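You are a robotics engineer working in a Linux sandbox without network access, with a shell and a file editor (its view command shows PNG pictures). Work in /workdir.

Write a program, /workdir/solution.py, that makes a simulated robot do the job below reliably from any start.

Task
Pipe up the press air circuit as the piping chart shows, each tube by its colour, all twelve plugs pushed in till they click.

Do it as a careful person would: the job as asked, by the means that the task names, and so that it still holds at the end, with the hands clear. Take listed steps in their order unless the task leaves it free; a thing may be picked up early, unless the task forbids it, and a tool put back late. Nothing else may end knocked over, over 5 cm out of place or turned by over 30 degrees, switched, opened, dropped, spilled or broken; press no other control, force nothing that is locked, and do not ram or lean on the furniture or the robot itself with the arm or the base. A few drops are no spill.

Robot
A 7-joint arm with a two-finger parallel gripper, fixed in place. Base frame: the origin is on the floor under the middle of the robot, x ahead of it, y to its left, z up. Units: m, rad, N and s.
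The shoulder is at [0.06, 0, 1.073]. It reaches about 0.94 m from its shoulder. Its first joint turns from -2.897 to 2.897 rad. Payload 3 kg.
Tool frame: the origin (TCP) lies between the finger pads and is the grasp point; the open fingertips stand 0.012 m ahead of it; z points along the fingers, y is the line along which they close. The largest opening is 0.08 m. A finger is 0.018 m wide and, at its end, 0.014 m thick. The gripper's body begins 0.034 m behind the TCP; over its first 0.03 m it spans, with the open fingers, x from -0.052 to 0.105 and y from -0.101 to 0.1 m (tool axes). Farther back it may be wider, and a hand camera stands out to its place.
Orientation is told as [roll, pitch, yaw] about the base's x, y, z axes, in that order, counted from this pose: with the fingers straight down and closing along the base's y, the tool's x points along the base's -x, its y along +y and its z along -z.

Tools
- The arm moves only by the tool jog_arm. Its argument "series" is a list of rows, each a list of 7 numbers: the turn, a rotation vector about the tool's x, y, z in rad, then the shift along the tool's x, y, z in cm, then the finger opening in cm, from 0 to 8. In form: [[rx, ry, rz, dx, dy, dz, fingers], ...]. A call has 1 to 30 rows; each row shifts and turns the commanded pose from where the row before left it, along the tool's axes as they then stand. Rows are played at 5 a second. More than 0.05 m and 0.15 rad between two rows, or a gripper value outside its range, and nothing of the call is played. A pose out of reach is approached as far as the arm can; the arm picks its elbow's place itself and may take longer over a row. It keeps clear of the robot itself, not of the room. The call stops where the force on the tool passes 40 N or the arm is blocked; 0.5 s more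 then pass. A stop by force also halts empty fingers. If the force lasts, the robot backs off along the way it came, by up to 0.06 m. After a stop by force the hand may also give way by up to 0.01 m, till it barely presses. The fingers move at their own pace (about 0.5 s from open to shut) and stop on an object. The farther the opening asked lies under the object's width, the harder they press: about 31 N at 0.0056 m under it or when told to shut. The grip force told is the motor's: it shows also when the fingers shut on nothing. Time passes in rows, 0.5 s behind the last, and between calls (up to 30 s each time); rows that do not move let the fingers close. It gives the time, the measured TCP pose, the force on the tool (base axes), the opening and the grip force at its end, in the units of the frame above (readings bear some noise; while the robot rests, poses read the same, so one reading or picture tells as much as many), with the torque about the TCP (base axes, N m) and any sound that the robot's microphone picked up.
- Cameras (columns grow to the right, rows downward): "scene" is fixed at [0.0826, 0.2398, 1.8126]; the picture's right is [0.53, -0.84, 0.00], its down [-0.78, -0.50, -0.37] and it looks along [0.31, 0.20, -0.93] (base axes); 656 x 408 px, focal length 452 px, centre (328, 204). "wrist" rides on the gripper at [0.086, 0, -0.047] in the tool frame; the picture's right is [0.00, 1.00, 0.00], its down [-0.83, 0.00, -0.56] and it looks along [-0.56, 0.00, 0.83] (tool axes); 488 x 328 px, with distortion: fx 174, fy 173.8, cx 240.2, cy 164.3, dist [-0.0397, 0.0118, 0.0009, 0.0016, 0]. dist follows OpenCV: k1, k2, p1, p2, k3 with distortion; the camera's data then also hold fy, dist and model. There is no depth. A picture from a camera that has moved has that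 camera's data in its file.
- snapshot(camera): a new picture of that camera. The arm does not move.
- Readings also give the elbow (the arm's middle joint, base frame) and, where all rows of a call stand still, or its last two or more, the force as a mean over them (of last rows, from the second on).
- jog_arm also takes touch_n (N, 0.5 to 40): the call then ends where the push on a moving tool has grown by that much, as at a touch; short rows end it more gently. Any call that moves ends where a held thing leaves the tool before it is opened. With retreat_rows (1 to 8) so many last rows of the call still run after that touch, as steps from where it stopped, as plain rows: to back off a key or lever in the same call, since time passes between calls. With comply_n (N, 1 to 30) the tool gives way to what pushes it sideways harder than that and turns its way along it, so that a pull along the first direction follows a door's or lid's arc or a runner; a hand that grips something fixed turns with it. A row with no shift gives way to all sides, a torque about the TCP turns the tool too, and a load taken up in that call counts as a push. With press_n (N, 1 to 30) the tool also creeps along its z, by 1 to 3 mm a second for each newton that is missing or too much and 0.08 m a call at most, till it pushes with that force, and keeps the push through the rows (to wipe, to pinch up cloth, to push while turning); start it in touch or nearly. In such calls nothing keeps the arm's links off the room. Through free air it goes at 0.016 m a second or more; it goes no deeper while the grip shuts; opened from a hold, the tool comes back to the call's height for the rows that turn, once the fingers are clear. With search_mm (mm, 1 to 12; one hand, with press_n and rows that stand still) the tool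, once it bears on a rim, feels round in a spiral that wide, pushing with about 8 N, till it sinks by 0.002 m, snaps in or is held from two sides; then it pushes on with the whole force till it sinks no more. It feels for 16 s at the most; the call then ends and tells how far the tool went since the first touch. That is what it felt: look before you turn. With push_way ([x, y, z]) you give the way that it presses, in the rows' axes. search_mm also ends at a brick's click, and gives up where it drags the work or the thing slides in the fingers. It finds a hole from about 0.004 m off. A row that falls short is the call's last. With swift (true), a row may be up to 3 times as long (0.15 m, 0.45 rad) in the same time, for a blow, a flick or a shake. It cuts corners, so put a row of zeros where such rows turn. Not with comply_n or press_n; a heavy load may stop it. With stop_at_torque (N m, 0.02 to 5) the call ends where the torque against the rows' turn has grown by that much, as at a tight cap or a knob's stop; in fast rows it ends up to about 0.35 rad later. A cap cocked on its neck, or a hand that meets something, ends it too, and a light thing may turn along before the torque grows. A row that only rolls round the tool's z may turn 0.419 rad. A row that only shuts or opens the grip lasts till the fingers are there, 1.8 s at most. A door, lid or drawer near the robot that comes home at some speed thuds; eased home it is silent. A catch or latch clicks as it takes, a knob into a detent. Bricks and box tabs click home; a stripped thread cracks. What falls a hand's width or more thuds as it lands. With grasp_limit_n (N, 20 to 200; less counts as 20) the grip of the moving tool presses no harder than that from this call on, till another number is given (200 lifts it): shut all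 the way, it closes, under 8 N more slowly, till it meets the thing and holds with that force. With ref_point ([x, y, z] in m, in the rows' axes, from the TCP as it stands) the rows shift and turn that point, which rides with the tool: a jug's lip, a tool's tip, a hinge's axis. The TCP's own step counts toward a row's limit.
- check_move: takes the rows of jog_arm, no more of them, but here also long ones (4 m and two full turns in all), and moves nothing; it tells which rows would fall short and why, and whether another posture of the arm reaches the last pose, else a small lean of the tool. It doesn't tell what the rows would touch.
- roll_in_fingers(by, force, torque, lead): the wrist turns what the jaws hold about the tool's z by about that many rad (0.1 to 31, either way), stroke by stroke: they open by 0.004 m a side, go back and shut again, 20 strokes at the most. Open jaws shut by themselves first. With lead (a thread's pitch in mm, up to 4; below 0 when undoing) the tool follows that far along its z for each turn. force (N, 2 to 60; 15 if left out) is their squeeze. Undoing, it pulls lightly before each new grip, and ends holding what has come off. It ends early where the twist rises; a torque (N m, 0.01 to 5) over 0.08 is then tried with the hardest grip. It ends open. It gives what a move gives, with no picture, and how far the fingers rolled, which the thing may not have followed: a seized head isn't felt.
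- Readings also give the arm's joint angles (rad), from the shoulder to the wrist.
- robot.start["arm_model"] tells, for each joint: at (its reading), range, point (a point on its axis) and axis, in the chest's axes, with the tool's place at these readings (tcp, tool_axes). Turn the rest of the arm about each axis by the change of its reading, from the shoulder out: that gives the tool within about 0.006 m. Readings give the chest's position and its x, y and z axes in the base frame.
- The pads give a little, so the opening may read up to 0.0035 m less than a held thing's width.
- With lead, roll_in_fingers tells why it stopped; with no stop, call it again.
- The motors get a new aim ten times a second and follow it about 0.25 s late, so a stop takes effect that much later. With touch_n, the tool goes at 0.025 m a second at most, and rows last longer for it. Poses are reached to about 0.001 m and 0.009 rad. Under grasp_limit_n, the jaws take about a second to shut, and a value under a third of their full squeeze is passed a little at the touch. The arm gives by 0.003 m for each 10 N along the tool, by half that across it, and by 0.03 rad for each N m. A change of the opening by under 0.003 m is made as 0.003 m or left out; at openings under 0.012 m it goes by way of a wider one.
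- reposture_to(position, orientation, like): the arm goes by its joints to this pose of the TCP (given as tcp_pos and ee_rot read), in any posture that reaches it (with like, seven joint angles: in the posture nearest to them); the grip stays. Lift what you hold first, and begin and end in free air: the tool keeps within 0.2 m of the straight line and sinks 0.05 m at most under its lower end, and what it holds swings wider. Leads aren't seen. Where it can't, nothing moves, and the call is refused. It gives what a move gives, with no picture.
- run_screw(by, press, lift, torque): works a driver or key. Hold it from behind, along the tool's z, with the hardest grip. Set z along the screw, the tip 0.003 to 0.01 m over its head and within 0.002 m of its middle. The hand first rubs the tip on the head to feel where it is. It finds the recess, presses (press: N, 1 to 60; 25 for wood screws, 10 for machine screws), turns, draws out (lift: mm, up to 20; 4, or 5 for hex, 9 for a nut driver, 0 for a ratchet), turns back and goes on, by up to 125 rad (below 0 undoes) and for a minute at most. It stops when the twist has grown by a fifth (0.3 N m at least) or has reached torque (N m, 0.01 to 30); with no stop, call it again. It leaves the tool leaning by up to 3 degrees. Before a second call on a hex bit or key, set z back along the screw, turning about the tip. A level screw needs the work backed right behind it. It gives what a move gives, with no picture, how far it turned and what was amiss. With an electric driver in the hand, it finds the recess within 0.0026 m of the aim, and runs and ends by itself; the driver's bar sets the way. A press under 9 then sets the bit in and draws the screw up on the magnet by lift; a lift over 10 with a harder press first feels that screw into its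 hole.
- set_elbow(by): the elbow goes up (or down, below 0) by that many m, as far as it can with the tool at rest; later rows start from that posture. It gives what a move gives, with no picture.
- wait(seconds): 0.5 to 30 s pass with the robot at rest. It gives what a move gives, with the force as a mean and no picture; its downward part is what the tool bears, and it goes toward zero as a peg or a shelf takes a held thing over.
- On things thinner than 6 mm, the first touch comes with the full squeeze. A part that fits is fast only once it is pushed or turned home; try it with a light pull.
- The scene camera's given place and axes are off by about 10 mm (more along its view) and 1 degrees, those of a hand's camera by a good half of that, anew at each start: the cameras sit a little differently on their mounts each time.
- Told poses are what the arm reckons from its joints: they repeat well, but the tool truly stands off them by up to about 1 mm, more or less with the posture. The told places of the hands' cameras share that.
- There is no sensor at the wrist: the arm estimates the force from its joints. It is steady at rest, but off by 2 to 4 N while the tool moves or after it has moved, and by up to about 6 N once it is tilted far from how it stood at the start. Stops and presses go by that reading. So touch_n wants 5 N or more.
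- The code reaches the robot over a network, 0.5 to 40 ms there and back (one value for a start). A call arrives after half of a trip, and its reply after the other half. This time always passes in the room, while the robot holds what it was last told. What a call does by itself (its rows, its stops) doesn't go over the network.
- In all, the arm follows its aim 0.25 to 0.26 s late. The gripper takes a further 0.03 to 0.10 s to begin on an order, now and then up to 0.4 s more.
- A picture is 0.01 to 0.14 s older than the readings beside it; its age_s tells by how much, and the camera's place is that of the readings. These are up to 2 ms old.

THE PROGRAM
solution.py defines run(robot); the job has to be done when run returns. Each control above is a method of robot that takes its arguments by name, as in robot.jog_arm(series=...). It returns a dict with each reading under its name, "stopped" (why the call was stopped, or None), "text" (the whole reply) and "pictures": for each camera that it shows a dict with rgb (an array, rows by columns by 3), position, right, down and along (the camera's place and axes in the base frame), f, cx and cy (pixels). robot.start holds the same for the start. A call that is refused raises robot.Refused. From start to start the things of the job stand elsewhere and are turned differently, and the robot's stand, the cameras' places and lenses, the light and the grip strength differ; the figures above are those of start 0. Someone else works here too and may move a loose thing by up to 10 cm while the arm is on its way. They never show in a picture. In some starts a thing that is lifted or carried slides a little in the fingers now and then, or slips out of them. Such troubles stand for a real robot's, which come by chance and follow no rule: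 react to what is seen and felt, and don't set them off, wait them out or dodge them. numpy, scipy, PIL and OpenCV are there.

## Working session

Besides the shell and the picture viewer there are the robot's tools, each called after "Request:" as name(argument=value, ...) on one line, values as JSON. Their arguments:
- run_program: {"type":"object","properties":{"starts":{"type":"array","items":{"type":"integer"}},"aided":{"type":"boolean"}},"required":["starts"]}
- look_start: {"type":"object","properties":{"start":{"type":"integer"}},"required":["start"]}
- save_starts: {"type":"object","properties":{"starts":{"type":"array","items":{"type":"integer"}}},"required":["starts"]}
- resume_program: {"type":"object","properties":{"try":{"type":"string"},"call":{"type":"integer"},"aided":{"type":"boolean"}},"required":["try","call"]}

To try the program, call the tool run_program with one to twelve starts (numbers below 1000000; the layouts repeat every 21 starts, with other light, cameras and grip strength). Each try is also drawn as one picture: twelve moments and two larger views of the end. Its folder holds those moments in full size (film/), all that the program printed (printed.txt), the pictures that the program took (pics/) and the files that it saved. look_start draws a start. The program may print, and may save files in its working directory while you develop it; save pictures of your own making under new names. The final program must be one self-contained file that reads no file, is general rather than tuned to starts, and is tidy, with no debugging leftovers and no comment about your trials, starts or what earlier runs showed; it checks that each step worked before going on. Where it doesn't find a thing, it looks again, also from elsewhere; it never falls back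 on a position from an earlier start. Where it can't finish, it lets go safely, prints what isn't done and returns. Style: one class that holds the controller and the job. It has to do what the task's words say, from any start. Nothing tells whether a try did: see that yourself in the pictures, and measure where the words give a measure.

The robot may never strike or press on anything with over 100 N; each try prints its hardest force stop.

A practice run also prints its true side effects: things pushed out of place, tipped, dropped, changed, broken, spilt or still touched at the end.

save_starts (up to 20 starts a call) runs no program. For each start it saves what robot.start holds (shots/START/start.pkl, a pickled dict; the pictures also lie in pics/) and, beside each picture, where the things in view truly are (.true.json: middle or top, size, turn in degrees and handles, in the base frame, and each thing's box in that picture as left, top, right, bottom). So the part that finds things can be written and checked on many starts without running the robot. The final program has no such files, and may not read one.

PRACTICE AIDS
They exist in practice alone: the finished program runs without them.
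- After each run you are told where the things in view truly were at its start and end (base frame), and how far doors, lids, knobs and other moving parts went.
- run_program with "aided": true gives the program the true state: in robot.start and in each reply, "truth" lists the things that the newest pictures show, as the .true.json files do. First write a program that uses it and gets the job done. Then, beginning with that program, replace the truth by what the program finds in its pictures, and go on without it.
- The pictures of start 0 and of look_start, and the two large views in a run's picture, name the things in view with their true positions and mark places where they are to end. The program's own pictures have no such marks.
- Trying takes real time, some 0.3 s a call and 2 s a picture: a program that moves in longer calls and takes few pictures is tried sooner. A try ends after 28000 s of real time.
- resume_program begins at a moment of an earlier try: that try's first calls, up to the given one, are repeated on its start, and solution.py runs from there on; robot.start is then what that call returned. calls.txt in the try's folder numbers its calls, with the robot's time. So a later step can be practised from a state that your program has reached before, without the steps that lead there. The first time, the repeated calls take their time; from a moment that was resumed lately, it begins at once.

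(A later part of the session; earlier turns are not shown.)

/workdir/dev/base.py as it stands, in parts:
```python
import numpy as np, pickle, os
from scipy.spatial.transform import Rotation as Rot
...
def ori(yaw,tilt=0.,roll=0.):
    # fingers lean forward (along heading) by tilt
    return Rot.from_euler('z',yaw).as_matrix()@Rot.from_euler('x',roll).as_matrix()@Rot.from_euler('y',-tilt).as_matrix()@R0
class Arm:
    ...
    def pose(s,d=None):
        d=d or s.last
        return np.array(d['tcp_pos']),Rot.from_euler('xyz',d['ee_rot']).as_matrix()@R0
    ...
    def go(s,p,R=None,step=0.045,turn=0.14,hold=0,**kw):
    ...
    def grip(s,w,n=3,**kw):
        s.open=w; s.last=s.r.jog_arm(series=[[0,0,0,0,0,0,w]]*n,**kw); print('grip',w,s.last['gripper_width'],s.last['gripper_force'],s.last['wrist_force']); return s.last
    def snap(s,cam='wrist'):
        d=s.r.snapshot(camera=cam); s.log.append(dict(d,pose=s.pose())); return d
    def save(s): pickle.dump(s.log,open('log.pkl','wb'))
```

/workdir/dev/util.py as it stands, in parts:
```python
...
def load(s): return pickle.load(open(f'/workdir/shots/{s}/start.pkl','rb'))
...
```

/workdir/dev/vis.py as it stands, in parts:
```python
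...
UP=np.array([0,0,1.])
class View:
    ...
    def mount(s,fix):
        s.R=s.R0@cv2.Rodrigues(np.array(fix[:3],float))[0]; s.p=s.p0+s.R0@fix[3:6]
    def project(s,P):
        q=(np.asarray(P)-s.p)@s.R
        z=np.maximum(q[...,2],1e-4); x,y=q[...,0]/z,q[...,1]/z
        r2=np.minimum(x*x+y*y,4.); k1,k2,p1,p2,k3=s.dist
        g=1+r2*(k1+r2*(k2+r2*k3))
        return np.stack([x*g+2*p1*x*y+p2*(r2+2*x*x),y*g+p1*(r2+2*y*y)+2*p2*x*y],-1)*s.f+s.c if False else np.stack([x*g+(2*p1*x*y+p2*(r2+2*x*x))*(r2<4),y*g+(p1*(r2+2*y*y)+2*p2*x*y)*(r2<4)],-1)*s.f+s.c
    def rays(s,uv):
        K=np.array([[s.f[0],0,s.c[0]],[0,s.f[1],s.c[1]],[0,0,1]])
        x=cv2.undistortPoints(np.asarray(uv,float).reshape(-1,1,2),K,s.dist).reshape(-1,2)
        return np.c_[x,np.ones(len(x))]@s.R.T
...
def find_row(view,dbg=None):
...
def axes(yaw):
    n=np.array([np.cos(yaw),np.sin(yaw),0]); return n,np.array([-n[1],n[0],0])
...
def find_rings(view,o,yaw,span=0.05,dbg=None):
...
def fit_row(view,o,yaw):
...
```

Request:
run_program(starts=[0,1,4,8,13,18], aided=true)

```text
start 0: the program ran to its end; ended at 32 s after 30 calls; force stops 0; side effects: none; picture: runs/004_start0/film.png
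truly, at the start (base frame, m): yellow air tube middle [0.209, 0.638, 0.744]; yellow plug middle [0.092, 0.739, 0.747], turned -133.0 degrees; yellow plug middle [0.325, 0.538, 0.747], turned 51.0 degrees; blue air tube middle [0.338, 0.566, 0.744]; blue plug middle [0.294, 0.712, 0.747], turned 12.0 degrees; blue plug middle [0.401, 0.426, 0.747], turned -152.0 degrees; red air tube middle [0.357, 0.598, 0.746]; red plug middle [0.214, 0.654, 0.747], turned -111.0 degrees; red plug middle [0.501, 0.546, 0.747], turned 67.0 degrees; green air tube middle [0.549, 0.363, 0.744]; green plug middle [0.464, 0.491, 0.747], turned 34.0 degrees; green plug middle [0.638, 0.239, 0.747], turned -144.0 degrees; black air tube middle [0.632, 0.224, 0.744]; black plug middle [0.515, 0.324, 0.747], turned 50.0 degrees; black plug middle [0.749, 0.124, 0.747], turned -132.0 degrees; white air tube middle [0.694, 0.283, 0.744]
truly, at the end (base frame, m): yellow air tube middle [0.209, 0.638, 0.744]; yellow plug middle [0.092, 0.739, 0.747], turned -133.0 degrees; yellow plug middle [0.325, 0.538, 0.747], turned 51.0 degrees; blue air tube middle [0.338, 0.566, 0.744]; blue plug middle [0.294, 0.712, 0.747], turned 12.0 degrees; blue plug middle [0.401, 0.426, 0.747], turned -152.0 degrees; red air tube middle [0.357, 0.598, 0.746]; red plug middle [0.214, 0.654, 0.747], turned -111.0 degrees; red plug middle [0.501, 0.546, 0.747], turned 67.0 degrees; green air tube middle [0.549, 0.363, 0.744]; green plug middle [0.464, 0.491, 0.747], turned 34.0 degrees; green plug middle [0.638, 0.239, 0.747], turned -144.0 degrees; black air tube middle [0.632, 0.224, 0.744]; black plug middle [0.515, 0.324, 0.747], turned 50.0 degrees; black plug middle [0.749, 0.124, 0.747], turned -132.0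 degrees; white air tube middle [0.694, 0.283, 0.744]
go [0.4122 0.4073 0.971 ] err [ 0.7 -0.9 -0.4] [-0.0011 -0.001   0.0045] F [-0.6, -0.3, -1.3] w 0.08 0.1 None t 3.2 []
[0.54459143 0.5509531  0.771     ] 0.7976867834900452 11.15459315458129
go [0.3449 0.6899 0.831 ] err [ 0.5 -0.3  0.1] [ 0.0026 -0.001   0.0016] F [0.0, -0.5, 0.2] w 0.08 0.2 None t 5.7 []
go [0.4168 0.5918 0.841 ] err [ 1.4 -1.1  0.1] [0.0024 0.001  0.0037] F [-1.6, 0.9, -0.6] w 0.08 0.1 None t 7.7 []
go [0.4381 0.585  0.861 ] err [ 1.2 -0.4  0. ] [ 0.0004 -0.      0.0006] F [-1.1, 1.5, -2.3] w 0.08 0.1 None t 10.5 []
go [0.5027 0.508  0.861 ] err [ 0.4 -0.4  0.2] [-0.0021 -0.0034 -0.0006] F [-0.7, 0.8, -1.2] w 0.08 0.0 None t 13.2 []
go [0.5097 0.5152 0.831 ] err [ 0.3 -0.6  0.8] [ 0.      0.     -0.0003] F [0.7, 0.4, -0.9] w 0.08 0.0 None t 14.7 []
go [0.5097 0.5152 0.861 ] err [ 1.  -0.1  0.2] [ 0.0021 -0.002  -0.0027] F [-0.5, 0.1, -1.4] w 0.08 0.1 None t 16.5 []
go [0.5027 0.508  0.861 ] err [ 0.8 -0.3 -0.2] [0.0008 0.0021 0.0007] F [0.0, 1.9, -2.2] w 0.08 0.1 None t 18.0 []
go [0.5812 0.4453 0.861 ] err [ 0.8 -0.7 -0.1] [-0.0001  0.002   0.0031] F [-0.6, 1.1, 0.8] w 0.08 0.0 None t 19.9 []
go [0.5886 0.4242 0.841 ] err [ 0.6 -0.3  0.4] [-0.      0.002  -0.0003] F [-1.1, 0.4, -0.2] w 0.08 0.0 None t 22.7 []
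go [0.6884 0.3547 0.831 ] err [ 1.3 -0.6  0.9] [ 0.0019  0.001  -0.0003] F [-1.0, 1.4, -2.4] w 0.08 0.0 None t 24.6 []
go [0.6326 0.2975 0.971 ] err [-0.2  0.   0.2] [ 0.0038 -0.001   0.0007] F [0.3, 0.3, -0.1] w 0.08 0.0 None t 26.4 []
go [0.4608 0.4651 0.971 ] err [ 0.4 -0.5 -0.6] [ 0.0038 -0.001   0.0007] F [0.5, 0.1, -0.4] w 0.08 0.0 None t 28.3 []
go [0.289  0.6327 0.971 ] err [ 0.7  0.  -1.1] [ 0.0048 -0.001   0.0007] F [0.2, 0.8, 0.2] w 0.08 0.0 None t 30.2 []
grip 0 0.0 22.3 [0.3, 0.9, -0.1]

start 1: the program ran to its end; ended at 33 s after 30 calls; force stops 0; side effects: none; picture: runs/004_start1/film.png
truly, at the start (base frame, m): yellow air tube middle [0.482, 0.428, 0.744]; yellow plug middle [0.52, 0.577, 0.747], turned 165.0 degrees; yellow plug middle [0.444, 0.279, 0.747], turned -14.0 degrees; blue air tube middle [0.409, 0.323, 0.744]; blue plug middle [0.439, 0.474, 0.747], turned -11.0 degrees; blue plug middle [0.379, 0.173, 0.747], turned 168.0 degrees; red air tube middle [0.507, 0.264, 0.744]; red plug middle [0.553, 0.41, 0.747], turned 162.0 degrees; red plug middle [0.46, 0.118, 0.747], turned -17.0 degrees; green air tube middle [0.402, -0.135, 0.744]; green plug middle [0.394, 0.019, 0.747], turned 3.0 degrees; green plug middle [0.409, -0.288, 0.747], turned -178.0 degrees; black air tube middle [0.567, -0.214, 0.744]; black plug middle [0.553, -0.061, 0.747], turned 7.0 degrees; black plug middle [0.576, -0.367, 0.747], turned -179.0 degrees; white air tube middle [0.583, -0.067, 0.747]
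truly, at the end (base frame, m): yellow air tube middle [0.482, 0.428, 0.744]; yellow plug middle [0.52, 0.577, 0.747], turned 165.0 degrees; yellow plug middle [0.444, 0.279, 0.747], turned -14.0 degrees; blue air tube middle [0.409, 0.323, 0.744]; blue plug middle [0.439, 0.474, 0.747], turned -11.0 degrees; blue plug middle [0.379, 0.173, 0.747], turned 168.0 degrees; red air tube middle [0.507, 0.264, 0.744]; red plug middle [0.553, 0.41, 0.747], turned 162.0 degrees; red plug middle [0.46, 0.118, 0.747], turned -17.0 degrees; green air tube middle [0.402, -0.135, 0.744]; green plug middle [0.394, 0.019, 0.747], turned 3.0 degrees; green plug middle [0.409, -0.288, 0.747], turned -178.0 degrees; black air tube middle [0.567, -0.214, 0.744]; black plug middle [0.553, -0.061, 0.747], turned 7.0 degrees; black plug middle [0.576, -0.367, 0.747], turned -179.0 degrees; white air tube middle [0.583, -0.067, 0.747]
go [0.5088 0.1002 0.971 ] err [ 0.5 -0.6 -0.7] [-0.0002  0.001  -0.0009] F [-0.1, -0.5, -0.1] w 0.0801 0.0 None t 2.7 []
[0.67964752 0.10883671 0.771     ] 0.0019130928505760596 11.927261190520163
go [0.6392 0.3488 0.831 ] err [-0.2  0.2 -0.3] [-0.0024  0.001  -0.001 ] F [-1.1, -1.3, 0.1] w 0.0801 0.1 None t 5.1 []
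go [0.6194 0.2287 0.841 ] err [-0.  -0.   0.1] [-0.0043 -0.001  -0.0031] F [0.7, 0.0, 0.4] w 0.0801 0.0 None t 7.2 []
go [0.6295 0.2087 0.861 ] err [ 0.2 -0.3 -0.3] [-0.003  -0.      0.0016] F [-0.1, -2.7, 0.4] w 0.0801 0.0 None t 10.0 []
go [0.6196 0.1087 0.861 ] err [-0.1  0.2  0.3] [ 0.0018  0.0009 -0.0027] F [1.1, -1.3, -1.4] w 0.0801 0.1 None t 12.1 []
go [0.6296 0.1087 0.831 ] err [-0.   0.6  0.3] [-0.     -0.005  -0.0021] F [0.7, 0.3, 0.4] w 0.0801 0.0 None t 13.7 []
go [0.6296 0.1087 0.861 ] err [ 0.7 -0.8  0.1] [0.0011 0.003  0.0016] F [0.4, -0.6, -0.6] w 0.0801 0.0 None t 16.4 []
go [0.6196 0.1087 0.861 ] err [ 1.  -0.6 -0.3] [ 0.0023 -0.0031  0.0012] F [0.3, -1.3, 0.6] w 0.0801 0.1 None t 18.0 []
go [0.6298 0.0087 0.861 ] err [-0.1  0.5  0.1] [-0.001  -0.      0.0016] F [0.2, -1.3, -1.0] w 0.0801 0.1 None t 20.8 []
go [ 0.6199 -0.0113  0.841 ] err [-0.3  0.2 -0.4] [ 0.0022 -0.003   0.0019] F [-2.2, 0.1, -0.8] w 0.0801 0.0 None t 23.6 []
go [ 0.6401 -0.1312  0.831 ] err [-0.2  0.2  0.4] [-0.0007 -0.001   0.0037] F [0.3, -1.5, 1.1] w 0.0801 0.1 None t 25.6 []
go [ 0.5601 -0.1314  0.971 ] err [-0.  -0.   0.2] [ 0.     -0.006  -0.0001] F [0.6, 0.7, -0.9] w 0.0801 0.0 None t 27.3 []
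go [0.5596 0.1086 0.971 ] err [-0.2  0.5 -0.2] [ 0.     -0.004  -0.0001] F [0.0, -0.1, -0.2] w 0.0801 0.3 None t 29.3 []
go [0.5592 0.3486 0.971 ] err [-0.1  0.3 -0.7] [ 0.     -0.004  -0.0001] F [-0.5, -1.1, 0.1] w 0.0801 0.1 None t 31.3 []
grip 0 0.0 21.5 [-0.2, -1.0, -0.1]

start 4: the program ran to its end; ended at 32 s after 30 calls; force stops 0; side effects: none; picture: runs/004_start4/film.png
truly, at the start (base frame, m): yellow air tube middle [0.169, 0.542, 0.744]; yellow plug middle [0.065, 0.655, 0.747], turned -138.0 degrees; yellow plug middle [0.273, 0.429, 0.747], turned 43.0 degrees; blue air tube middle [0.23, 0.598, 0.744]; blue plug middle [0.114, 0.698, 0.747], turned 49.0 degrees; blue plug middle [0.346, 0.497, 0.747], turned -132.0 degrees; red air tube middle [0.399, 0.575, 0.744]; red plug middle [0.275, 0.666, 0.747], turned -127.0 degrees; red plug middle [0.524, 0.485, 0.747], turned 54.0 degrees; green air tube middle [0.44, 0.271, 0.744]; green plug middle [0.334, 0.383, 0.747], turned 44.0 degrees; green plug middle [0.545, 0.159, 0.747], turned -138.0 degrees; black air tube middle [0.523, 0.399, 0.744]; black plug middle [0.413, 0.506, 0.747], turned 44.0 degrees; black plug middle [0.638, 0.297, 0.747], turned -132.0 degrees; white air tube middle [0.567, 0.374, 0.747]
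truly, at the end (base frame, m): yellow air tube middle [0.169, 0.542, 0.744]; yellow plug middle [0.065, 0.655, 0.747], turned -138.0 degrees; yellow plug middle [0.273, 0.429, 0.747], turned 43.0 degrees; blue air tube middle [0.23, 0.598, 0.744]; blue plug middle [0.114, 0.698, 0.747], turned 49.0 degrees; blue plug middle [0.346, 0.497, 0.747], turned -132.0 degrees; red air tube middle [0.399, 0.575, 0.744]; red plug middle [0.275, 0.666, 0.747], turned -127.0 degrees; red plug middle [0.524, 0.485, 0.747], turned 54.0 degrees; green air tube middle [0.44, 0.271, 0.744]; green plug middle [0.334, 0.383, 0.747], turned 44.0 degrees; green plug middle [0.545, 0.159, 0.747], turned -138.0 degrees; black air tube middle [0.523, 0.399, 0.744]; black plug middle [0.413, 0.506, 0.747], turned 44.0 degrees; black plug middle [0.638, 0.297, 0.747], turned -132.0 degrees; white air tube middle [0.567, 0.374, 0.747]
go [0.4251 0.4432 0.971 ] err [-0.7 -0.2  0.6] [-0.0006  0.003  -0.0029] F [0.4, -0.2, -1.5] w 0.08 0.0 None t 3.5 []
[0.53779924 0.55567217 0.771     ] 0.768231009440638 11.218700889809403
go [0.3423 0.7005 0.831 ] err [0.8 0.  0. ] [ 0.0035 -0.001   0.004 ] F [-0.6, -1.0, -0.9] w 0.08 0.1 None t 6.6 []
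go [0.4113 0.6003 0.841 ] err [ 0.7 -0.7 -0.4] [-0.0031  0.001  -0.0008] F [-0.4, -0.5, 0.9] w 0.08 0.1 None t 8.5 []
go [0.4324 0.5928 0.861 ] err [ 1.  -0.1  0. ] [-0.0019 -0.      0.0002] F [0.1, -1.0, -1.6] w 0.08 0.2 None t 11.2 []
go [0.4947 0.514  0.861 ] err [ 0.8 -0.5  0.2] [ 0.0039  0.0044 -0.0009] F [1.2, 0.6, -0.5] w 0.08 0.1 None t 13.3 []
go [0.5018 0.5209 0.831 ] err [-0.  -0.5  0.1] [ 0.006  -0.002   0.0002] F [1.3, -0.6, -1.1] w 0.08 0.2 None t 14.8 []
go [0.5018 0.5209 0.861 ] err [-0.  -0.2  0.2] [-0.0017 -0.002  -0.0039] F [-0.1, 0.0, -0.6] w 0.08 0.0 None t 16.6 []
go [0.4947 0.514  0.861 ] err [ 0.3 -0.6  0.5] [0.0012 0.0046 0.0013] F [-0.1, 0.6, -2.2] w 0.08 0.0 None t 18.1 []
go [0.5713 0.449  0.861 ] err [ 0.7 -0.4  0.5] [ 0.0031 -0.     -0.0015] F [0.7, 1.4, -1.1] w 0.08 0.0 None t 20.2 []
go [0.578  0.4277 0.841 ] err [ 0.3 -0.6  0.4] [0.0052 0.002  0.0022] F [1.8, -0.7, -0.5] w 0.08 0.0 None t 22.9 []
go [0.6758 0.3553 0.831 ] err [ 0.3 -1.5  0.9] [ 0.0047 -0.003  -0.0007] F [1.6, -0.2, -0.6] w 0.08 0.1 None t 25.0 []
go [0.6183 0.2997 0.971 ] err [-0.3 -1.   1.1] [ 0.0055 -0.002   0.0022] F [2.0, -0.2, -0.2] w 0.08 0.1 None t 26.7 []
go [0.4515 0.4723 0.971 ] err [ 0.1 -0.8 -0. ] [ 0.0014 -0.001   0.0022] F [0.3, 1.4, 0.8] w 0.08 0.0 None t 28.6 []
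go [0.2847 0.6449 0.971 ] err [ 0.4  0.1 -0.5] [ 0.0014 -0.001   0.0022] F [0.2, 0.3, -0.4] w 0.08 0.0 None t 30.7 []
grip 0 0.0 21.9 [-0.2, 0.3, -0.6]

start 8: the program ran to its end; ended at 33 s after 30 calls; force stops 0; side effects: none; picture: runs/004_start8/film.png
truly, at the start (base frame, m): yellow air tube middle [0.159, 0.706, 0.748]; yellow plug middle [0.008, 0.733, 0.747], turned 79.0 degrees; yellow plug middle [0.31, 0.683, 0.748], turned -72.0 degrees; blue air tube middle [0.116, 0.746, 0.745]; blue plug middle [-0.024, 0.81, 0.747], turned -115.0 degrees; blue plug middle [0.256, 0.684, 0.747], turned 65.0 degrees; red air tube middle [0.219, 0.602, 0.745]; red plug middle [0.133, 0.728, 0.75], turned 29.0 degrees; red plug middle [0.307, 0.475, 0.747], turned -144.0 degrees; green air tube middle [0.362, 0.316, 0.748]; green plug middle [0.219, 0.372, 0.747], turned -105.0 degrees; green plug middle [0.504, 0.258, 0.747], turned 61.0 degrees; black air tube middle [0.359, 0.327, 0.744]; black plug middle [0.283, 0.461, 0.747], turned 30.0 degrees; black plug middle [0.439, 0.196, 0.747], turned -148.0 degrees; white air tube middle [0.489, 0.459, 0.744]
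truly, at the end (base frame, m): yellow air tube middle [0.159, 0.706, 0.748]; yellow plug middle [0.008, 0.733, 0.747], turned 79.0 degrees; yellow plug middle [0.31, 0.683, 0.748], turned -72.0 degrees; blue air tube middle [0.116, 0.746, 0.745]; blue plug middle [-0.024, 0.81, 0.747], turned -115.0 degrees; blue plug middle [0.256, 0.684, 0.747], turned 65.0 degrees; red air tube middle [0.219, 0.602, 0.745]; red plug middle [0.133, 0.728, 0.75], turned 29.0 degrees; red plug middle [0.307, 0.475, 0.747], turned -144.0 degrees; green air tube middle [0.362, 0.316, 0.748]; green plug middle [0.219, 0.372, 0.747], turned -105.0 degrees; green plug middle [0.504, 0.258, 0.747], turned 61.0 degrees; black air tube middle [0.359, 0.327, 0.744]; black plug middle [0.283, 0.461, 0.747], turned 30.0 degrees; white air tube middle [0.489, 0.459, 0.744]; white plug middle [0.376, 0.562, 0.747], turned 48.0 degrees
go [0.2915 0.4705 0.971 ] err [-0.5  0.3  0.2] [-0.     -0.001  -0.0002] F [0.3, -0.6, -1.5] w 0.08 0.0 None t 3.4 []
[0.44194043 0.59298953 0.771     ] 0.7824560383551393 11.955820141491028
go [0.2444 0.735  0.831 ] err [ 0.6 -0.2 -0.5] [ 0.0002 -0.001   0.0004] F [-0.1, 0.8, 0.1] w 0.08 0.0 None t 6.4 []
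go [0.3148 0.6358 0.841 ] err [ 0.2 -0.1  0.1] [-0.0011  0.001  -0.0005] F [0.1, 0.0, -0.9] w 0.08 0.1 None t 8.3 []
go [0.336  0.6287 0.861 ] err [0.3 0.2 0.7] [0.0022 0.002  0.0004] F [-0.3, 0.8, -0.4] w 0.08 0.1 None t 11.1 []
go [0.3994 0.5507 0.861 ] err [0.6 0.1 0.3] [ 0.0014  0.0014 -0.004 ] F [0.5, -0.2, -1.4] w 0.08 0.0 None t 13.1 []
go [0.4065 0.5577 0.831 ] err [ 0.6 -0.6  0.4] [ 0.005  -0.     -0.0025] F [0.1, -0.5, 0.8] w 0.08 0.2 None t 14.7 []
go [0.4065 0.5577 0.861 ] err [ 1.1 -0.5  0.4] [ 0.0033 -0.003   0.0004] F [0.0, 1.9, -2.1] w 0.08 0.1 None t 16.6 []
go [0.3994 0.5507 0.861 ] err [0.4 0.  0.1] [0.003  0.0024 0.0014] F [-0.8, 2.1, -0.1] w 0.08 0.1 None t 18.1 []
go [0.477  0.4868 0.861 ] err [0.2 0.6 0.4] [ 0.0062 -0.     -0.0013] F [0.7, 0.7, -0.7] w 0.08 0.2 None t 20.8 []
go [0.484  0.4656 0.841 ] err [ 0.5  0.1 -0.1] [ 0.0015 -0.001  -0.0045] F [-0.1, -0.1, 0.0] w 0.08 0.1 None t 24.3 []
go [0.5828 0.3946 0.831 ] err [ 0.7 -0.3  1.1] [0.0022 0.003  0.0004] F [0.6, 0.7, -1.4] w 0.08 0.1 None t 26.2 []
go [0.526  0.3382 0.971 ] err [0.2 0.  0.8] [-0.0021 -0.      0.0004] F [0.4, -0.3, -0.5] w 0.08 0.1 None t 27.9 []
go [0.3568 0.5084 0.971 ] err [-0.   0.2 -0.1] [-0.0001  0.001   0.0004] F [1.0, -0.8, -0.7] w 0.08 0.1 None t 29.8 []
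go [0.1876 0.6786 0.971 ] err [-0.  -0.4 -0.8] [-0.0001  0.001   0.0004] F [0.9, -1.1, -1.6] w 0.08 0.0 None t 31.8 []
grip 0 0.0 26.3 [0.5, -1.3, -1.5]

start 13: the program ran to its end; ended at 32 s after 30 calls; force stops 0; side effects: none; picture: runs/004_start13/film.png
truly, at the start (base frame, m): yellow air tube middle [0.179, 0.497, 0.744]; yellow plug middle [0.097, 0.627, 0.747], turned -150.0 degrees; yellow plug middle [0.263, 0.368, 0.747], turned 36.0 degrees; blue air tube middle [0.332, 0.356, 0.744]; blue plug middle [0.228, 0.469, 0.747], turned 45.0 degrees; blue plug middle [0.431, 0.238, 0.747], turned -143.0 degrees; red air tube middle [0.289, 0.409, 0.747]; red plug middle [0.234, 0.552, 0.747], turned 19.0 degrees; red plug middle [0.338, 0.263, 0.747], turned -160.0 degrees; green air tube middle [0.662, 0.037, 0.744]; green plug middle [0.597, 0.176, 0.747], turned 25.0 degrees; green plug middle [0.727, -0.103, 0.747], turned -156.0 degrees; black air tube middle [0.514, 0.312, 0.746]; black plug middle [0.4, 0.414, 0.747], turned -133.0 degrees; black plug middle [0.636, 0.218, 0.747], turned 41.0 degrees; white air tube middle [0.63, 0.21, 0.744]
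truly, at the end (base frame, m): yellow air tube middle [0.179, 0.497, 0.744]; yellow plug middle [0.097, 0.627, 0.747], turned -150.0 degrees; yellow plug middle [0.263, 0.368, 0.747], turned 36.0 degrees; blue air tube middle [0.332, 0.356, 0.744]; blue plug middle [0.228, 0.469, 0.747], turned 45.0 degrees; blue plug middle [0.431, 0.238, 0.747], turned -143.0 degrees; red air tube middle [0.289, 0.409, 0.747]; red plug middle [0.234, 0.552, 0.747], turned 19.0 degrees; red plug middle [0.338, 0.263, 0.747], turned -160.0 degrees; green air tube middle [0.662, 0.037, 0.744]; green plug middle [0.597, 0.176, 0.747], turned 25.0 degrees; green plug middle [0.727, -0.103, 0.747], turned -156.0 degrees; black air tube middle [0.514, 0.312, 0.746]; black plug middle [0.4, 0.414, 0.747], turned -133.0 degrees; black plug middle [0.636, 0.218, 0.747], turned 41.0 degrees; white air tube middle [0.63, 0.21, 0.744]
go [0.387  0.2818 0.971 ] err [ 0.1 -0.5 -0.3] [-0.0053  0.001  -0.0014] F [0.5, 0.0, 0.1] w 0.0799 0.0 None t 2.2 []
[0.54835272 0.42088133 0.771     ] 0.8192750262802517 11.264837705482599
go [0.3457 0.5555 0.831 ] err [-0.7 -0.  -0.5] [-0.0022  0.004  -0.0007] F [0.3, -1.0, 1.2] w 0.0799 0.0 None t 4.5 []
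go [0.4197 0.459  0.841 ] err [-0.4 -0.5  0.1] [ 0.0019 -0.001  -0.0007] F [-0.4, -0.5, 1.4] w 0.0799 0.0 None t 6.4 []
go [0.4412 0.4526 0.861 ] err [ 0.1 -0.1  0. ] [-0.0007 -0.001   0.0053] F [-0.4, -0.6, 1.8] w 0.0799 0.1 None t 9.2 []
go [0.5074 0.377  0.861 ] err [ 0.3 -0.1 -0.1] [ 0.     -0.0054 -0.0009] F [0.2, -1.5, 1.9] w 0.0799 0.1 None t 11.3 []
go [0.5142 0.3843 0.831 ] err [-0.5  0.2  0.3] [ 0.      0.001  -0.0027] F [-0.8, -0.3, 0.1] w 0.0799 0.2 None t 12.8 []
go [0.5142 0.3843 0.861 ] err [ 0.1 -0.1  0. ] [-0.0018  0.003   0.0002] F [0.4, -0.5, 2.3] w 0.0799 0.1 None t 14.6 []
go [0.5074 0.377  0.861 ] err [-0.1  0.1  0.1] [-0.0018  0.0028  0.0021] F [0.7, 0.1, 1.4] w 0.0799 0.0 None t 16.1 []
go [0.5873 0.3161 0.861 ] err [ 0.4 -0.4  0.1] [ 0.0012 -0.001   0.0019] F [0.9, -1.6, 0.9] w 0.0799 0.2 None t 18.9 []
go [0.5951 0.2951 0.841 ] err [ 0.5 -0.6 -0.2] [ 0.0052 -0.003   0.0023] F [0.8, -1.2, 0.9] w 0.0799 0.1 None t 22.4 []
go [0.6964 0.2278 0.831 ] err [ 0.3 -0.4  0. ] [ 0.0024 -0.001   0.0012] F [0.1, -0.6, 1.5] w 0.0799 0.0 None t 24.4 []
go [0.6418 0.1693 0.971 ] err [-0.3 -0.2 -0.1] [ 0.0014 -0.004   0.0022] F [-0.1, -0.4, 0.5] w 0.0799 0.0 None t 26.1 []
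go [0.4664 0.3332 0.971 ] err [-0.  -0.4 -0.6] [ 0.0019 -0.002   0.0003] F [0.2, 1.0, 0.9] w 0.0799 0.0 None t 28.2 []
go [0.2911 0.4971 0.971 ] err [-0.1  0.1 -0.5] [ 0.0014 -0.004   0.0022] F [-0.4, -0.6, 1.4] w 0.0799 0.0 None t 30.2 []
grip 0 0.0 30.3 [-0.5, -0.5, 1.3]

start 18: the program ran to its end; ended at 34 s after 32 calls; force stops 0; side effects: none; picture: runs/004_start18/film.png
truly, at the start (base frame, m): yellow air tube middle [0.123, 0.554, 0.744]; yellow plug middle [0.015, 0.663, 0.747], turned -136.0 degrees; yellow plug middle [0.231, 0.445, 0.747], turned 45.0 degrees; blue air tube middle [0.192, 0.684, 0.744]; blue plug middle [0.059, 0.761, 0.747], turned 60.0 degrees; blue plug middle [0.325, 0.608, 0.747], turned -121.0 degrees; red air tube middle [0.323, 0.726, 0.744]; red plug middle [0.227, 0.846, 0.747], turned -142.0 degrees; red plug middle [0.418, 0.606, 0.747], turned 39.0 degrees; green air tube middle [0.607, 0.226, 0.744]; green plug middle [0.549, 0.368, 0.747], turned 23.0 degrees; green plug middle [0.664, 0.084, 0.747], turned -159.0 degrees; black air tube middle [0.51, 0.292, 0.744]; black plug middle [0.41, 0.408, 0.747], turned 41.0 degrees; black plug middle [0.61, 0.176, 0.747], turned -140.0 degrees; white air tube middle [0.563, 0.402, 0.744]
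truly, at the end (base frame, m): yellow air tube middle [0.123, 0.554, 0.744]; yellow plug middle [0.015, 0.663, 0.747], turned -136.0 degrees; yellow plug middle [0.231, 0.445, 0.747], turned 45.0 degrees; blue air tube middle [0.192, 0.684, 0.744]; blue plug middle [0.059, 0.761, 0.747], turned 60.0 degrees; blue plug middle [0.325, 0.608, 0.747], turned -121.0 degrees; red air tube middle [0.323, 0.726, 0.744]; red plug middle [0.227, 0.846, 0.747], turned -142.0 degrees; red plug middle [0.418, 0.606, 0.747], turned 39.0 degrees; green air tube middle [0.607, 0.226, 0.744]; green plug middle [0.549, 0.368, 0.747], turned 23.0 degrees; green plug middle [0.664, 0.084, 0.747], turned -159.0 degrees; black air tube middle [0.51, 0.292, 0.744]; black plug middle [0.41, 0.408, 0.747], turned 41.0 degrees; black plug middle [0.61, 0.176, 0.747], turned -140.0 degrees; white air tube middle [0.563, 0.402, 0.744]
go [0.36 0.3  1.05] err [ 0.  -0.7 -0.5] [-0.002 -0.002  0.002] F [0.0, -0.7, 0.1] w 0.08 0.0 None t 2.0 []
go [0.3612 0.481  0.971 ] err [ 0.  -0.   0.7] [0.0013 0.001  0.0015] F [0.2, 0.9, -1.9] w 0.08 0.0 None t 3.6 []
[0.51869059 0.59987142 0.771     ] 0.7826948991298455 11.840447510132888
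go [0.3211 0.7418 0.831 ] err [ 0.5 -0.6  0. ] [-0.0011 -0.001   0.0025] F [0.1, 1.7, -1.1] w 0.08 0.0 None t 5.9 []
go [0.3915 0.6426 0.841 ] err [ 0.9 -0.2 -0.2] [-0.0021 -0.003  -0.0013] F [-0.1, 0.6, -0.4] w 0.08 0.2 None t 7.9 []
go [0.4127 0.6355 0.861 ] err [ 0.3 -0.3  0.6] [ 0.0009 -0.005   0.0014] F [1.2, 1.5, -1.4] w 0.08 0.1 None t 10.7 []
go [0.4761 0.5576 0.861 ] err [ 0.7 -0.2  0.4] [0.0021 0.0008 0.0023] F [-0.7, 0.9, -2.2] w 0.08 0.0 None t 12.7 []
go [0.4832 0.5646 0.831 ] err [ 0.4 -0.2  0.1] [ 0.005  -0.002   0.0007] F [2.5, 0.6, -0.3] w 0.08 0.1 None t 14.3 []
go [0.4832 0.5646 0.861 ] err [ 0.1 -0.3  0.4] [ 0.0028 -0.002  -0.0002] F [1.6, 1.3, -1.8] w 0.08 0.0 None t 16.1 []
go [0.4761 0.5576 0.861 ] err [0.1 0.  0.5] [0.0008 0.0003 0.0015] F [0.5, 1.0, -0.5] w 0.08 0.1 None t 17.7 []
go [0.5538 0.4937 0.861 ] err [ 0.3 -0.9 -0.1] [-0.0002  0.002  -0.0003] F [-0.7, 0.5, -1.8] w 0.08 0.0 None t 20.4 []
go [0.5608 0.4725 0.841 ] err [ 1.1 -0.2  0.2] [ 0.0006 -0.003   0.0057] F [1.3, 0.5, 0.1] w 0.08 0.0 None t 24.0 []
go [0.6596 0.4015 0.831 ] err [ 0.6 -1.   0.7] [ 0.0032 -0.006   0.0007] F [-0.2, 0.7, -2.2] w 0.08 0.0 None t 26.1 []
go [0.6029 0.3451 0.971 ] err [-0.1 -1.4  1. ] [-0.0002 -0.001   0.0007] F [0.2, 0.3, 0.2] w 0.08 0.1 None t 27.9 []
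go [0.4336 0.5152 0.971 ] err [-0.   0.2 -0.3] [0.0003 0.001  0.0026] F [0.8, -0.6, 0.1] w 0.08 0.1 None t 29.9 []
go [0.2644 0.6854 0.971 ] err [0.8 0.7 0.1] [-0.0007  0.001   0.0026] F [0.6, -1.0, 0.7] w 0.08 0.0 None t 32.0 []
grip 0 0.0 30.3 [1.3, -0.1, 0.3]
```

```bash
cd /workdir; cat > t.py <<'E'
from dev.vis import *
import pickle
from scipy.optimize import least_squares
np.set_printoptions(suppress=True,linewidth=200,precision=2)
for s in [0,1,4,8,13,18]:
    L=pickle.load(open(f'runs/004_start{s}/log.pkl','rb'))
    W=[View(d['pictures']['wrist']) for d in L]
    o,yaw=L[0]['row']; n,t=axes(yaw)
    P0=o+PORT_T[:,None]*t
    obs=[]
    for v in W[1:11]:
        r=find_rings(v,o,yaw,0.03)
        r=r[r[:,2]>0.4*np.sort(r[:,2])[-3]]
        d=v.rays(r[:,:2]); Q=v.p+d*(((o-v.p)@n)/(d@n))[:,None]
        D=np.linalg.norm(Q[:,None]-P0,axis=2); k=D.argmin(1); ok=D.min(1)<0.016
        obs.append((v,k[ok],r[ok,:2]))
    for mode in [0,1]:
        def res(x):
            P=P0+x[6:42].reshape(12,3); out=[]
            for v,k,uv in obs:
                v.mount(x[:6]); v.f=np.array([v.pic['f'],v.pic['fy']])*(1+x[42]*mode); v.c=np.array([v.pic['cx'],v.pic['cy']])+x[43:45]*100*mode
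                out.append((v.project(P[k])-uv).ravel())
            return np.concatenate(out+[x[42:]*0.01])
        f=least_squares(res,np.zeros(45),loss='soft_l1',f_scale=0.5,x_scale=0.001)
        x=f.x; P=P0+x[6:42].reshape(12,3)
        print(s,'rms',np.sqrt(np.mean(f.fun**2)).round(3),np.abs(f.fun).max().round(2),len(f.fun)//2,'rot',np.degrees(x[:3]),'t',x[3:6]*1000,x[42:]*100, W[0].pic['cx'],W[0].pic['dist'][0])
        if mode==0:
            c=P.mean(0); tt=np.linalg.svd(P[:,:2]-c[:2])[2][0]; tt=np.r_[tt,0]*np.sign(tt@t[:2]); nn=np.cross(tt,UP)
            print('   yaw',np.degrees(np.arctan2(nn[1],nn[0])).round(2),'t',(P-c)@tt*1000); print('   n',(P-c)@nn*1000); print('   z',P[:,2]*1000)
E
python3 t.py
```

```text
0 rms 0.165 0.61 61 rot [-0.39  0.62  0.36] t [-0.24  4.18 -1.13] [0. 0. 0.] 240.2 -0.0397
   yaw 41.87 t [ 348.43  255.86  166.88  130.89   95.01   17.07  -24.83 -102.58 -138.54 -174.4  -263.09 -310.69]
   n [ 27.83 -15.88 -10.7   -8.65  -6.7   -2.81  -0.48   3.74   5.64   7.57  12.13 -11.69]
   z [750.75 776.17 776.11 776.11 776.09 776.11 776.11 776.27 776.41 776.43 776.4  790.94]
0 rms 0.153 0.56 61 rot [-0.41  0.63  0.36] t [-0.61  4.06 -2.07] [ 0.66 -0.31 -0.03] 240.2 -0.0397
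1 rms 0.183 0.55 64 rot [-0.57  0.07  0.02] t [-0.2  -0.28 -4.53] [0. 0. 0.] 240.2 -0.0397
   yaw -3.8 t [ 356.24  254.63  165.87  130.11   94.25   16.38  -25.39 -103.25 -139.17 -175.09 -263.56 -311.01]
   n [ 38.5  -20.08 -14.4  -11.95  -9.51  -4.44  -1.61   3.65   6.02   8.36  13.59  -8.12]
   z [741.95 775.55 775.79 775.78 775.72 775.54 775.46 775.73 775.72 775.75 775.91 788.98]
1 rms 0.167 0.49 64 rot [-0.51  0.06  0.02] t [ 0.23 -0.42 -5.43] [ 0.61  0.37 -0.43] 240.2 -0.0397
4 rms 0.161 0.58 65 rot [-0.31 -0.19 -0.65] t [ 0.03  5.41 -3.76] [0. 0. 0.] 240.2 -0.0397
   yaw 44.59 t [ 321.91  258.95  170.41  134.45   98.5    20.65  -21.21  -99.45 -135.39 -171.44 -260.54 -316.85]
   n [ 2.73 -2.52 -1.19 -0.87 -0.46 -0.16  0.28  1.01  1.44  1.7   2.1  -4.05]
   z [772.87 776.15 776.02 775.89 775.7  775.83 775.71 775.82 775.77 775.77 775.58 779.21]
4 rms 0.142 0.49 65 rot [-0.28 -0.19 -0.65] t [-0.77  5.39 -4.47] [ 0.46 -0.71 -0.19] 240.2 -0.0397
8 rms 0.164 0.48 59 rot [-0.15 -0.03 -0.05] t [2.45 1.96 8.36] [0. 0. 0.] 240.2 -0.0397
   yaw 44.52 t [ 327.64  259.04  170.26  134.29   98.31   20.51  -21.52  -99.64 -135.75 -171.73 -260.32 -321.09]
   n [ 9.11 -3.8  -2.5  -2.49 -2.03 -1.21 -0.61 -0.09  0.17  0.38  0.57  2.5 ]
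   z [769.23 776.51 776.13 776.22 776.16 775.82 775.67 775.91 775.86 775.86 775.91 775.3 ]
8 rms 0.16 0.45 59 rot [-0.2  -0.04 -0.04] t [2.11 2.11 8.58] [-0.16 -0.34  0.33] 240.2 -0.0397
13 rms 0.234 0.68 68 rot [-0.02 -0.54  1.28] t [  2.85   0.23 -13.65] [0. 0. 0.] 240.2 -0.0397
   yaw 45.87 t [ 316.15  261.16  172.42  136.36  100.26   22.01  -19.97  -98.12 -134.15 -170.14 -259.13 -326.84]
   n [-4.96  3.55  2.62  2.03  1.43  0.14 -0.68 -1.73 -2.27 -2.92 -4.53  7.31]
   z [781.43 776.62 776.39 776.4  776.48 776.18 776.3  776.38 776.36 776.4  776.56 769.11]
13 rms 0.224 0.6 68 rot [ 0.   -0.53  1.28] t [  3.14   0.27 -14.63] [ 0.67  0.26 -0.06] 240.2 -0.0397
18 rms 1.823 12.13 48 rot [-0.51 -0.08 -0.04] t [ 2.88 -4.29  8.65] [0. 0. 0.] 240.2 -0.0397
   yaw 45.34 t [ 323.88  262.2   171.58  135.46   99.58   21.34  -20.79  -98.7  -134.73 -170.69 -261.63 -327.5 ]
   n [ 3.52  8.36 -2.57 -2.15 -2.3  -2.83 -3.75 -3.74 -4.   -4.17  6.87  6.76]
   z [773.8  771.13 776.45 776.08 776.22 776.07 776.53 776.37 776.4  776.35 770.58 770.31]
18 rms 1.671 11.18 48 rot [-0.05 -0.06 -0.04] t [ 2.71 -4.56 11.06] [-1.93 -0.16 -1.85] 240.2 -0.0397
```

```bash
cd /workdir; cat >> dev/vis.py <<'E'
PORT_Z=0.036
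PORT_T=np.array([0.320,0.260,0.171,0.135,0.099,0.021,-0.021,-0.099,-0.135,-0.171,-0.260,-0.320])
from scipy.optimize import least_squares
def calibrate(views,o,yaw):
    x=np.r_[np.zeros(6),o,yaw]; x0=x.copy()
    def ports(x): return x[6:9]+PORT_T[:,None]*axes(x[9])[1]
    for gate in (0.025,0.006):
        obs=[]; n,t=axes(x[9])
        for v in views:
            v.mount(x[:6]); r=find_rings(v,x[6:9],x[9],gate+0.015)
            if len(r)<2: continue
            r=r[r[:,2]>0.4*np.sort(r[:,2])[-2]]
            d=v.rays(r[:,:2]); Q=v.p+d*(((x[6:9]-v.p)@n)/(d@n))[:,None]
            D=np.linalg.norm(Q[:,None]-ports(x),axis=2); ok=D.min(1)<gate
            obs.append((v,D.argmin(1)[ok],r[ok,:2]))
        def res(x):
            out=[]
            for v,k,uv in obs:
                v.mount(x[:6]); out.append((v.project(ports(x)[k])-uv).ravel())
            return np.concatenate(out)
        f=least_squares(res,x,loss='soft_l1',f_scale=0.5,x_scale=0.001); x=f.x
    return x[:6],x[6:9],x[9],np.sqrt(np.mean(f.fun**2)),len(f.fun)//2
E
cat > t.py <<'E'
from dev.vis import *
import pickle,time
np.set_printoptions(suppress=True,linewidth=200,precision=2)
C={}
for s in [0,1,4,8,13,18]:
    L=pickle.load(open(f'runs/004_start{s}/log.pkl','rb'))
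    W=[View(d['pictures']['wrist']) for d in L]
    t0=time.time(); fix,o,yaw,rms,N=C[s]=calibrate(W[:11],*L[0]['row'])
    print(s,np.degrees(fix[:3]),fix[3:]*1000,o*1000,np.degrees(yaw),rms,N,time.time()-t0)
    if s==4:
        n,t=axes(yaw); ims=[]
        for i in [0,2,8,12]:
            v=W[i]; v.mount(fix); im=cv2.resize(v.pic['rgb'][:,:,::-1],None,fx=3,fy=3,interpolation=cv2.INTER_CUBIC)
            for (t0,t1,n0,n1,z0,z1) in [(0.08,0.19,0,0.06,0,0.07),(-0.19,-0.08,0,0.06,0,0.07),(-0.04,0.04,0,0.06,0,0.07),(0.235,0.345,0,0.05,0,0.07),(-0.345,-0.235,0,0.05,0,0.07),(0.095,0.125,0.028,0.058,0.07,0.105),(-0.175,-0.145,0.028,0.058,0.07,0.105)]:
                c=np.array([o+a*t+b*n+(z-0.036)*UP for a in(t0,t1) for b in (n0,n1) for z in (z0,z1)])
                uv=(v.project(c)+0.5)*3-0.5
                for a in range(8):
                    for b in (1,2,4):
                        if a&b==0: cv2.line(im,tuple(uv[a].astype(int).tolist()),tuple(uv[a|b].astype(int).tolist()),(255,0,255),1)
            ims.append(im[450:950,250:1230][::-1,::-1])
        cv2.imwrite('v/a.png',np.vstack([np.hstack(ims[:2]),np.hstack(ims[2:])]))
pickle.dump(C,open('dev/cal.pkl','wb'))
E
python3 t.py
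```

```text
0 [-0.41  0.69  0.36] [-0.47  4.18 -1.23] [543.93 558.27 776.27] 44.99757561471417 0.19528275720449148 71 1.5024676322937012
1 [-0.59  0.14  0.01] [-0.34 -0.37 -4.64] [679.89 110.07 775.67] 0.008791984488428294 0.22912437996765814 76 1.4703080654144287
4 [-0.38 -0.23 -0.65] [ 0.19  5.31 -3.84] [543.66 558.28 775.91] 45.018762410314764 0.20475662950967402 77 1.3410329818725586
8 [-0.22  0.05 -0.08] [2.23 1.73 8.33] [437.9  594.   775.98] 45.00192923596401 0.2253037394994894 69 1.3210766315460205
13 [ 0.12 -0.48  1.26] [  2.67   0.6  -13.56] [544.26 416.92 776.37] 44.972796621844694 0.2969610791660415 80 1.371680736541748
18 [-0.38 -0.13 -0.04] [ 2.98 -3.94  8.57] [508.7  594.67 776.45] 44.98309939747827 0.2304287827620444 71 1.3796031475067139
```

View /workdir/v/a.png

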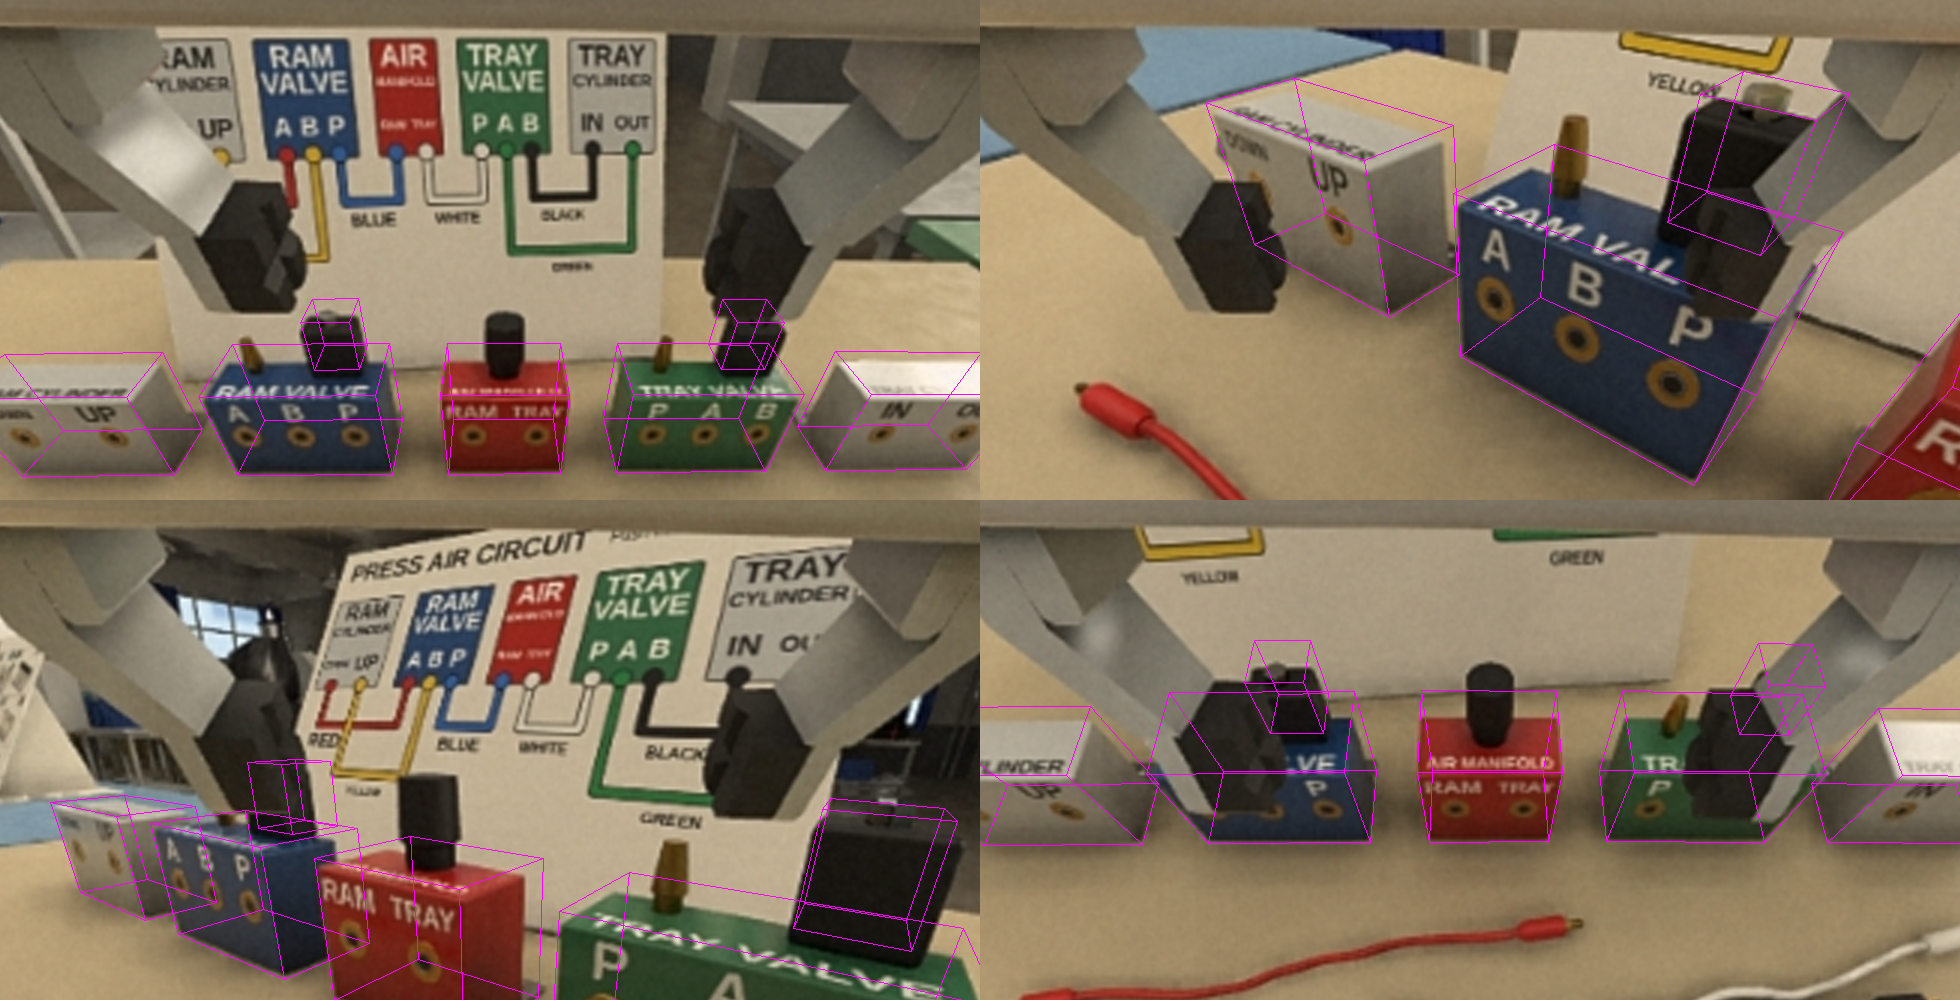

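```bash
cd /workdir; sed -i "s/^import numpy as np, pickle, os/import numpy as np, pickle, os\n_f=open('dbg.txt','w')\ndef log(*a): print(*a,file=_f,flush=True)/; s/ print(/ log(/g; s/def log(\*a): log(/def log(*a): print(/" dev/base.py; head -4 dev/base.py
cat >> dev/base.py <<'E'
def extra(d): return ' | '.join(l for l in d['text'].split('\n') if not l.startswith(('time_s','tcp_pos','ee_rot','wrist_force','gripper_','joint','elbow','chest')))
E
cat > solution.py <<'E'
import sys,os,time
sys.path.insert(0,'/workdir/dev')
from base import *
from vis import *
def run(robot):
    a=Arm(robot)
    r=find_row(View(robot.start['pictures']['scene'])) or find_row(View(robot.start['pictures']['wrist']))
    yaw=r[1]; n,t=axes(yaw); o=np.array([*r[0],0.771])-0.02*n
    a.go(o-0.19*n+0.2*UP,ori(yaw,0.2)); W=[View(a.snap()['pictures']['wrist'])]
    o,yaw,sc=fit_row(W[0],o,yaw); n,t=axes(yaw)
    for k,dy,tilt,roll,back,up in [(0.24,0,0.35,0,0.04,0.06),(0.12,0.7,0.1,0,0.06,0.07),(0.1,-0.6,0.55,0.0,0.05,0.09),(0,0,0.3,0.4,0.06,0.09),(0,0,0.0,0,0.05,0.06),(0,0,0.6,0,0.05,0.09),(0,0,0.3,-0.4,0.06,0.09),(-0.1,0.6,0.55,0,0.05,0.09),(-0.12,-0.7,0.1,0,0.06,0.07),(-0.24,0,0.35,0,0.04,0.06)]:
        a.go(o-back*n+k*t+up*UP,ori(yaw+dy,tilt,roll),hold=1); W.append(View(a.snap()['pictures']['wrist']))
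    fix,o,yaw,rms,N=calibrate(W,o,yaw); log(fix,o,yaw,rms,N); n,t=axes(yaw)
    pickle.dump((fix,o,yaw),open('/workdir/dev/cal10.pkl','wb'))
    a.go(o-0.12*n+0.2*UP,ori(yaw,-0.25)); a.log.clear()
    T=[x for x in robot.start['truth'] if x['name']=='green plug']; log(T)
    A,B=sorted(T,key=lambda x:-np.dot(x['centre'],t))
    c=np.array(A['centre']); h=np.radians(A['yaw']+90)
    if np.dot(axes(h)[0],c-B['centre'])<0: h+=np.pi
    h=(h+np.pi)%(2*np.pi)-np.pi
    d=axes(h)[0]; tilt=0.3; R=ori(h,tilt)
    g=c-0.006*d; g[2]=0.747; tcp=g-0.008*R[:,2]
    a.open=3.0
    a.go(tcp+0.08*UP,R); a.snap()
    a.go(tcp+0.02*UP,R); a.snap()
    a.go(tcp-0.004*UP,R,step=0.004,touch_n=5); a.snap(); log(extra(a.last))
    a.go(a.pose()[0]+0.001*UP,R)
    a.grip(0); a.snap()
    a.go(a.p+0.05*UP); a.snap(); a.snap('scene')
    a.go(a.p+0.12*UP); a.snap('scene')
    a.go(a.p+0.18*UP); a.snap(); a.snap('scene')
    R=ori(yaw,tilt); P=o+PORT_T[8]*t
    a.go(P-0.2*n-0.1*t+0.3*UP,R); a.snap('scene')
    a.go(P-0.1*n+0.1*UP,R); a.snap('scene')
    a.go(P-0.04*n-0.008*R[:,2],R); a.snap(); a.snap('scene')
    a.save()
E
```

```text
import numpy as np, pickle, os
_f=open('dbg.txt','w')
def log(*a): print(*a,file=_f,flush=True)
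from scipy.spatial.transform import Rotation as Rot
```

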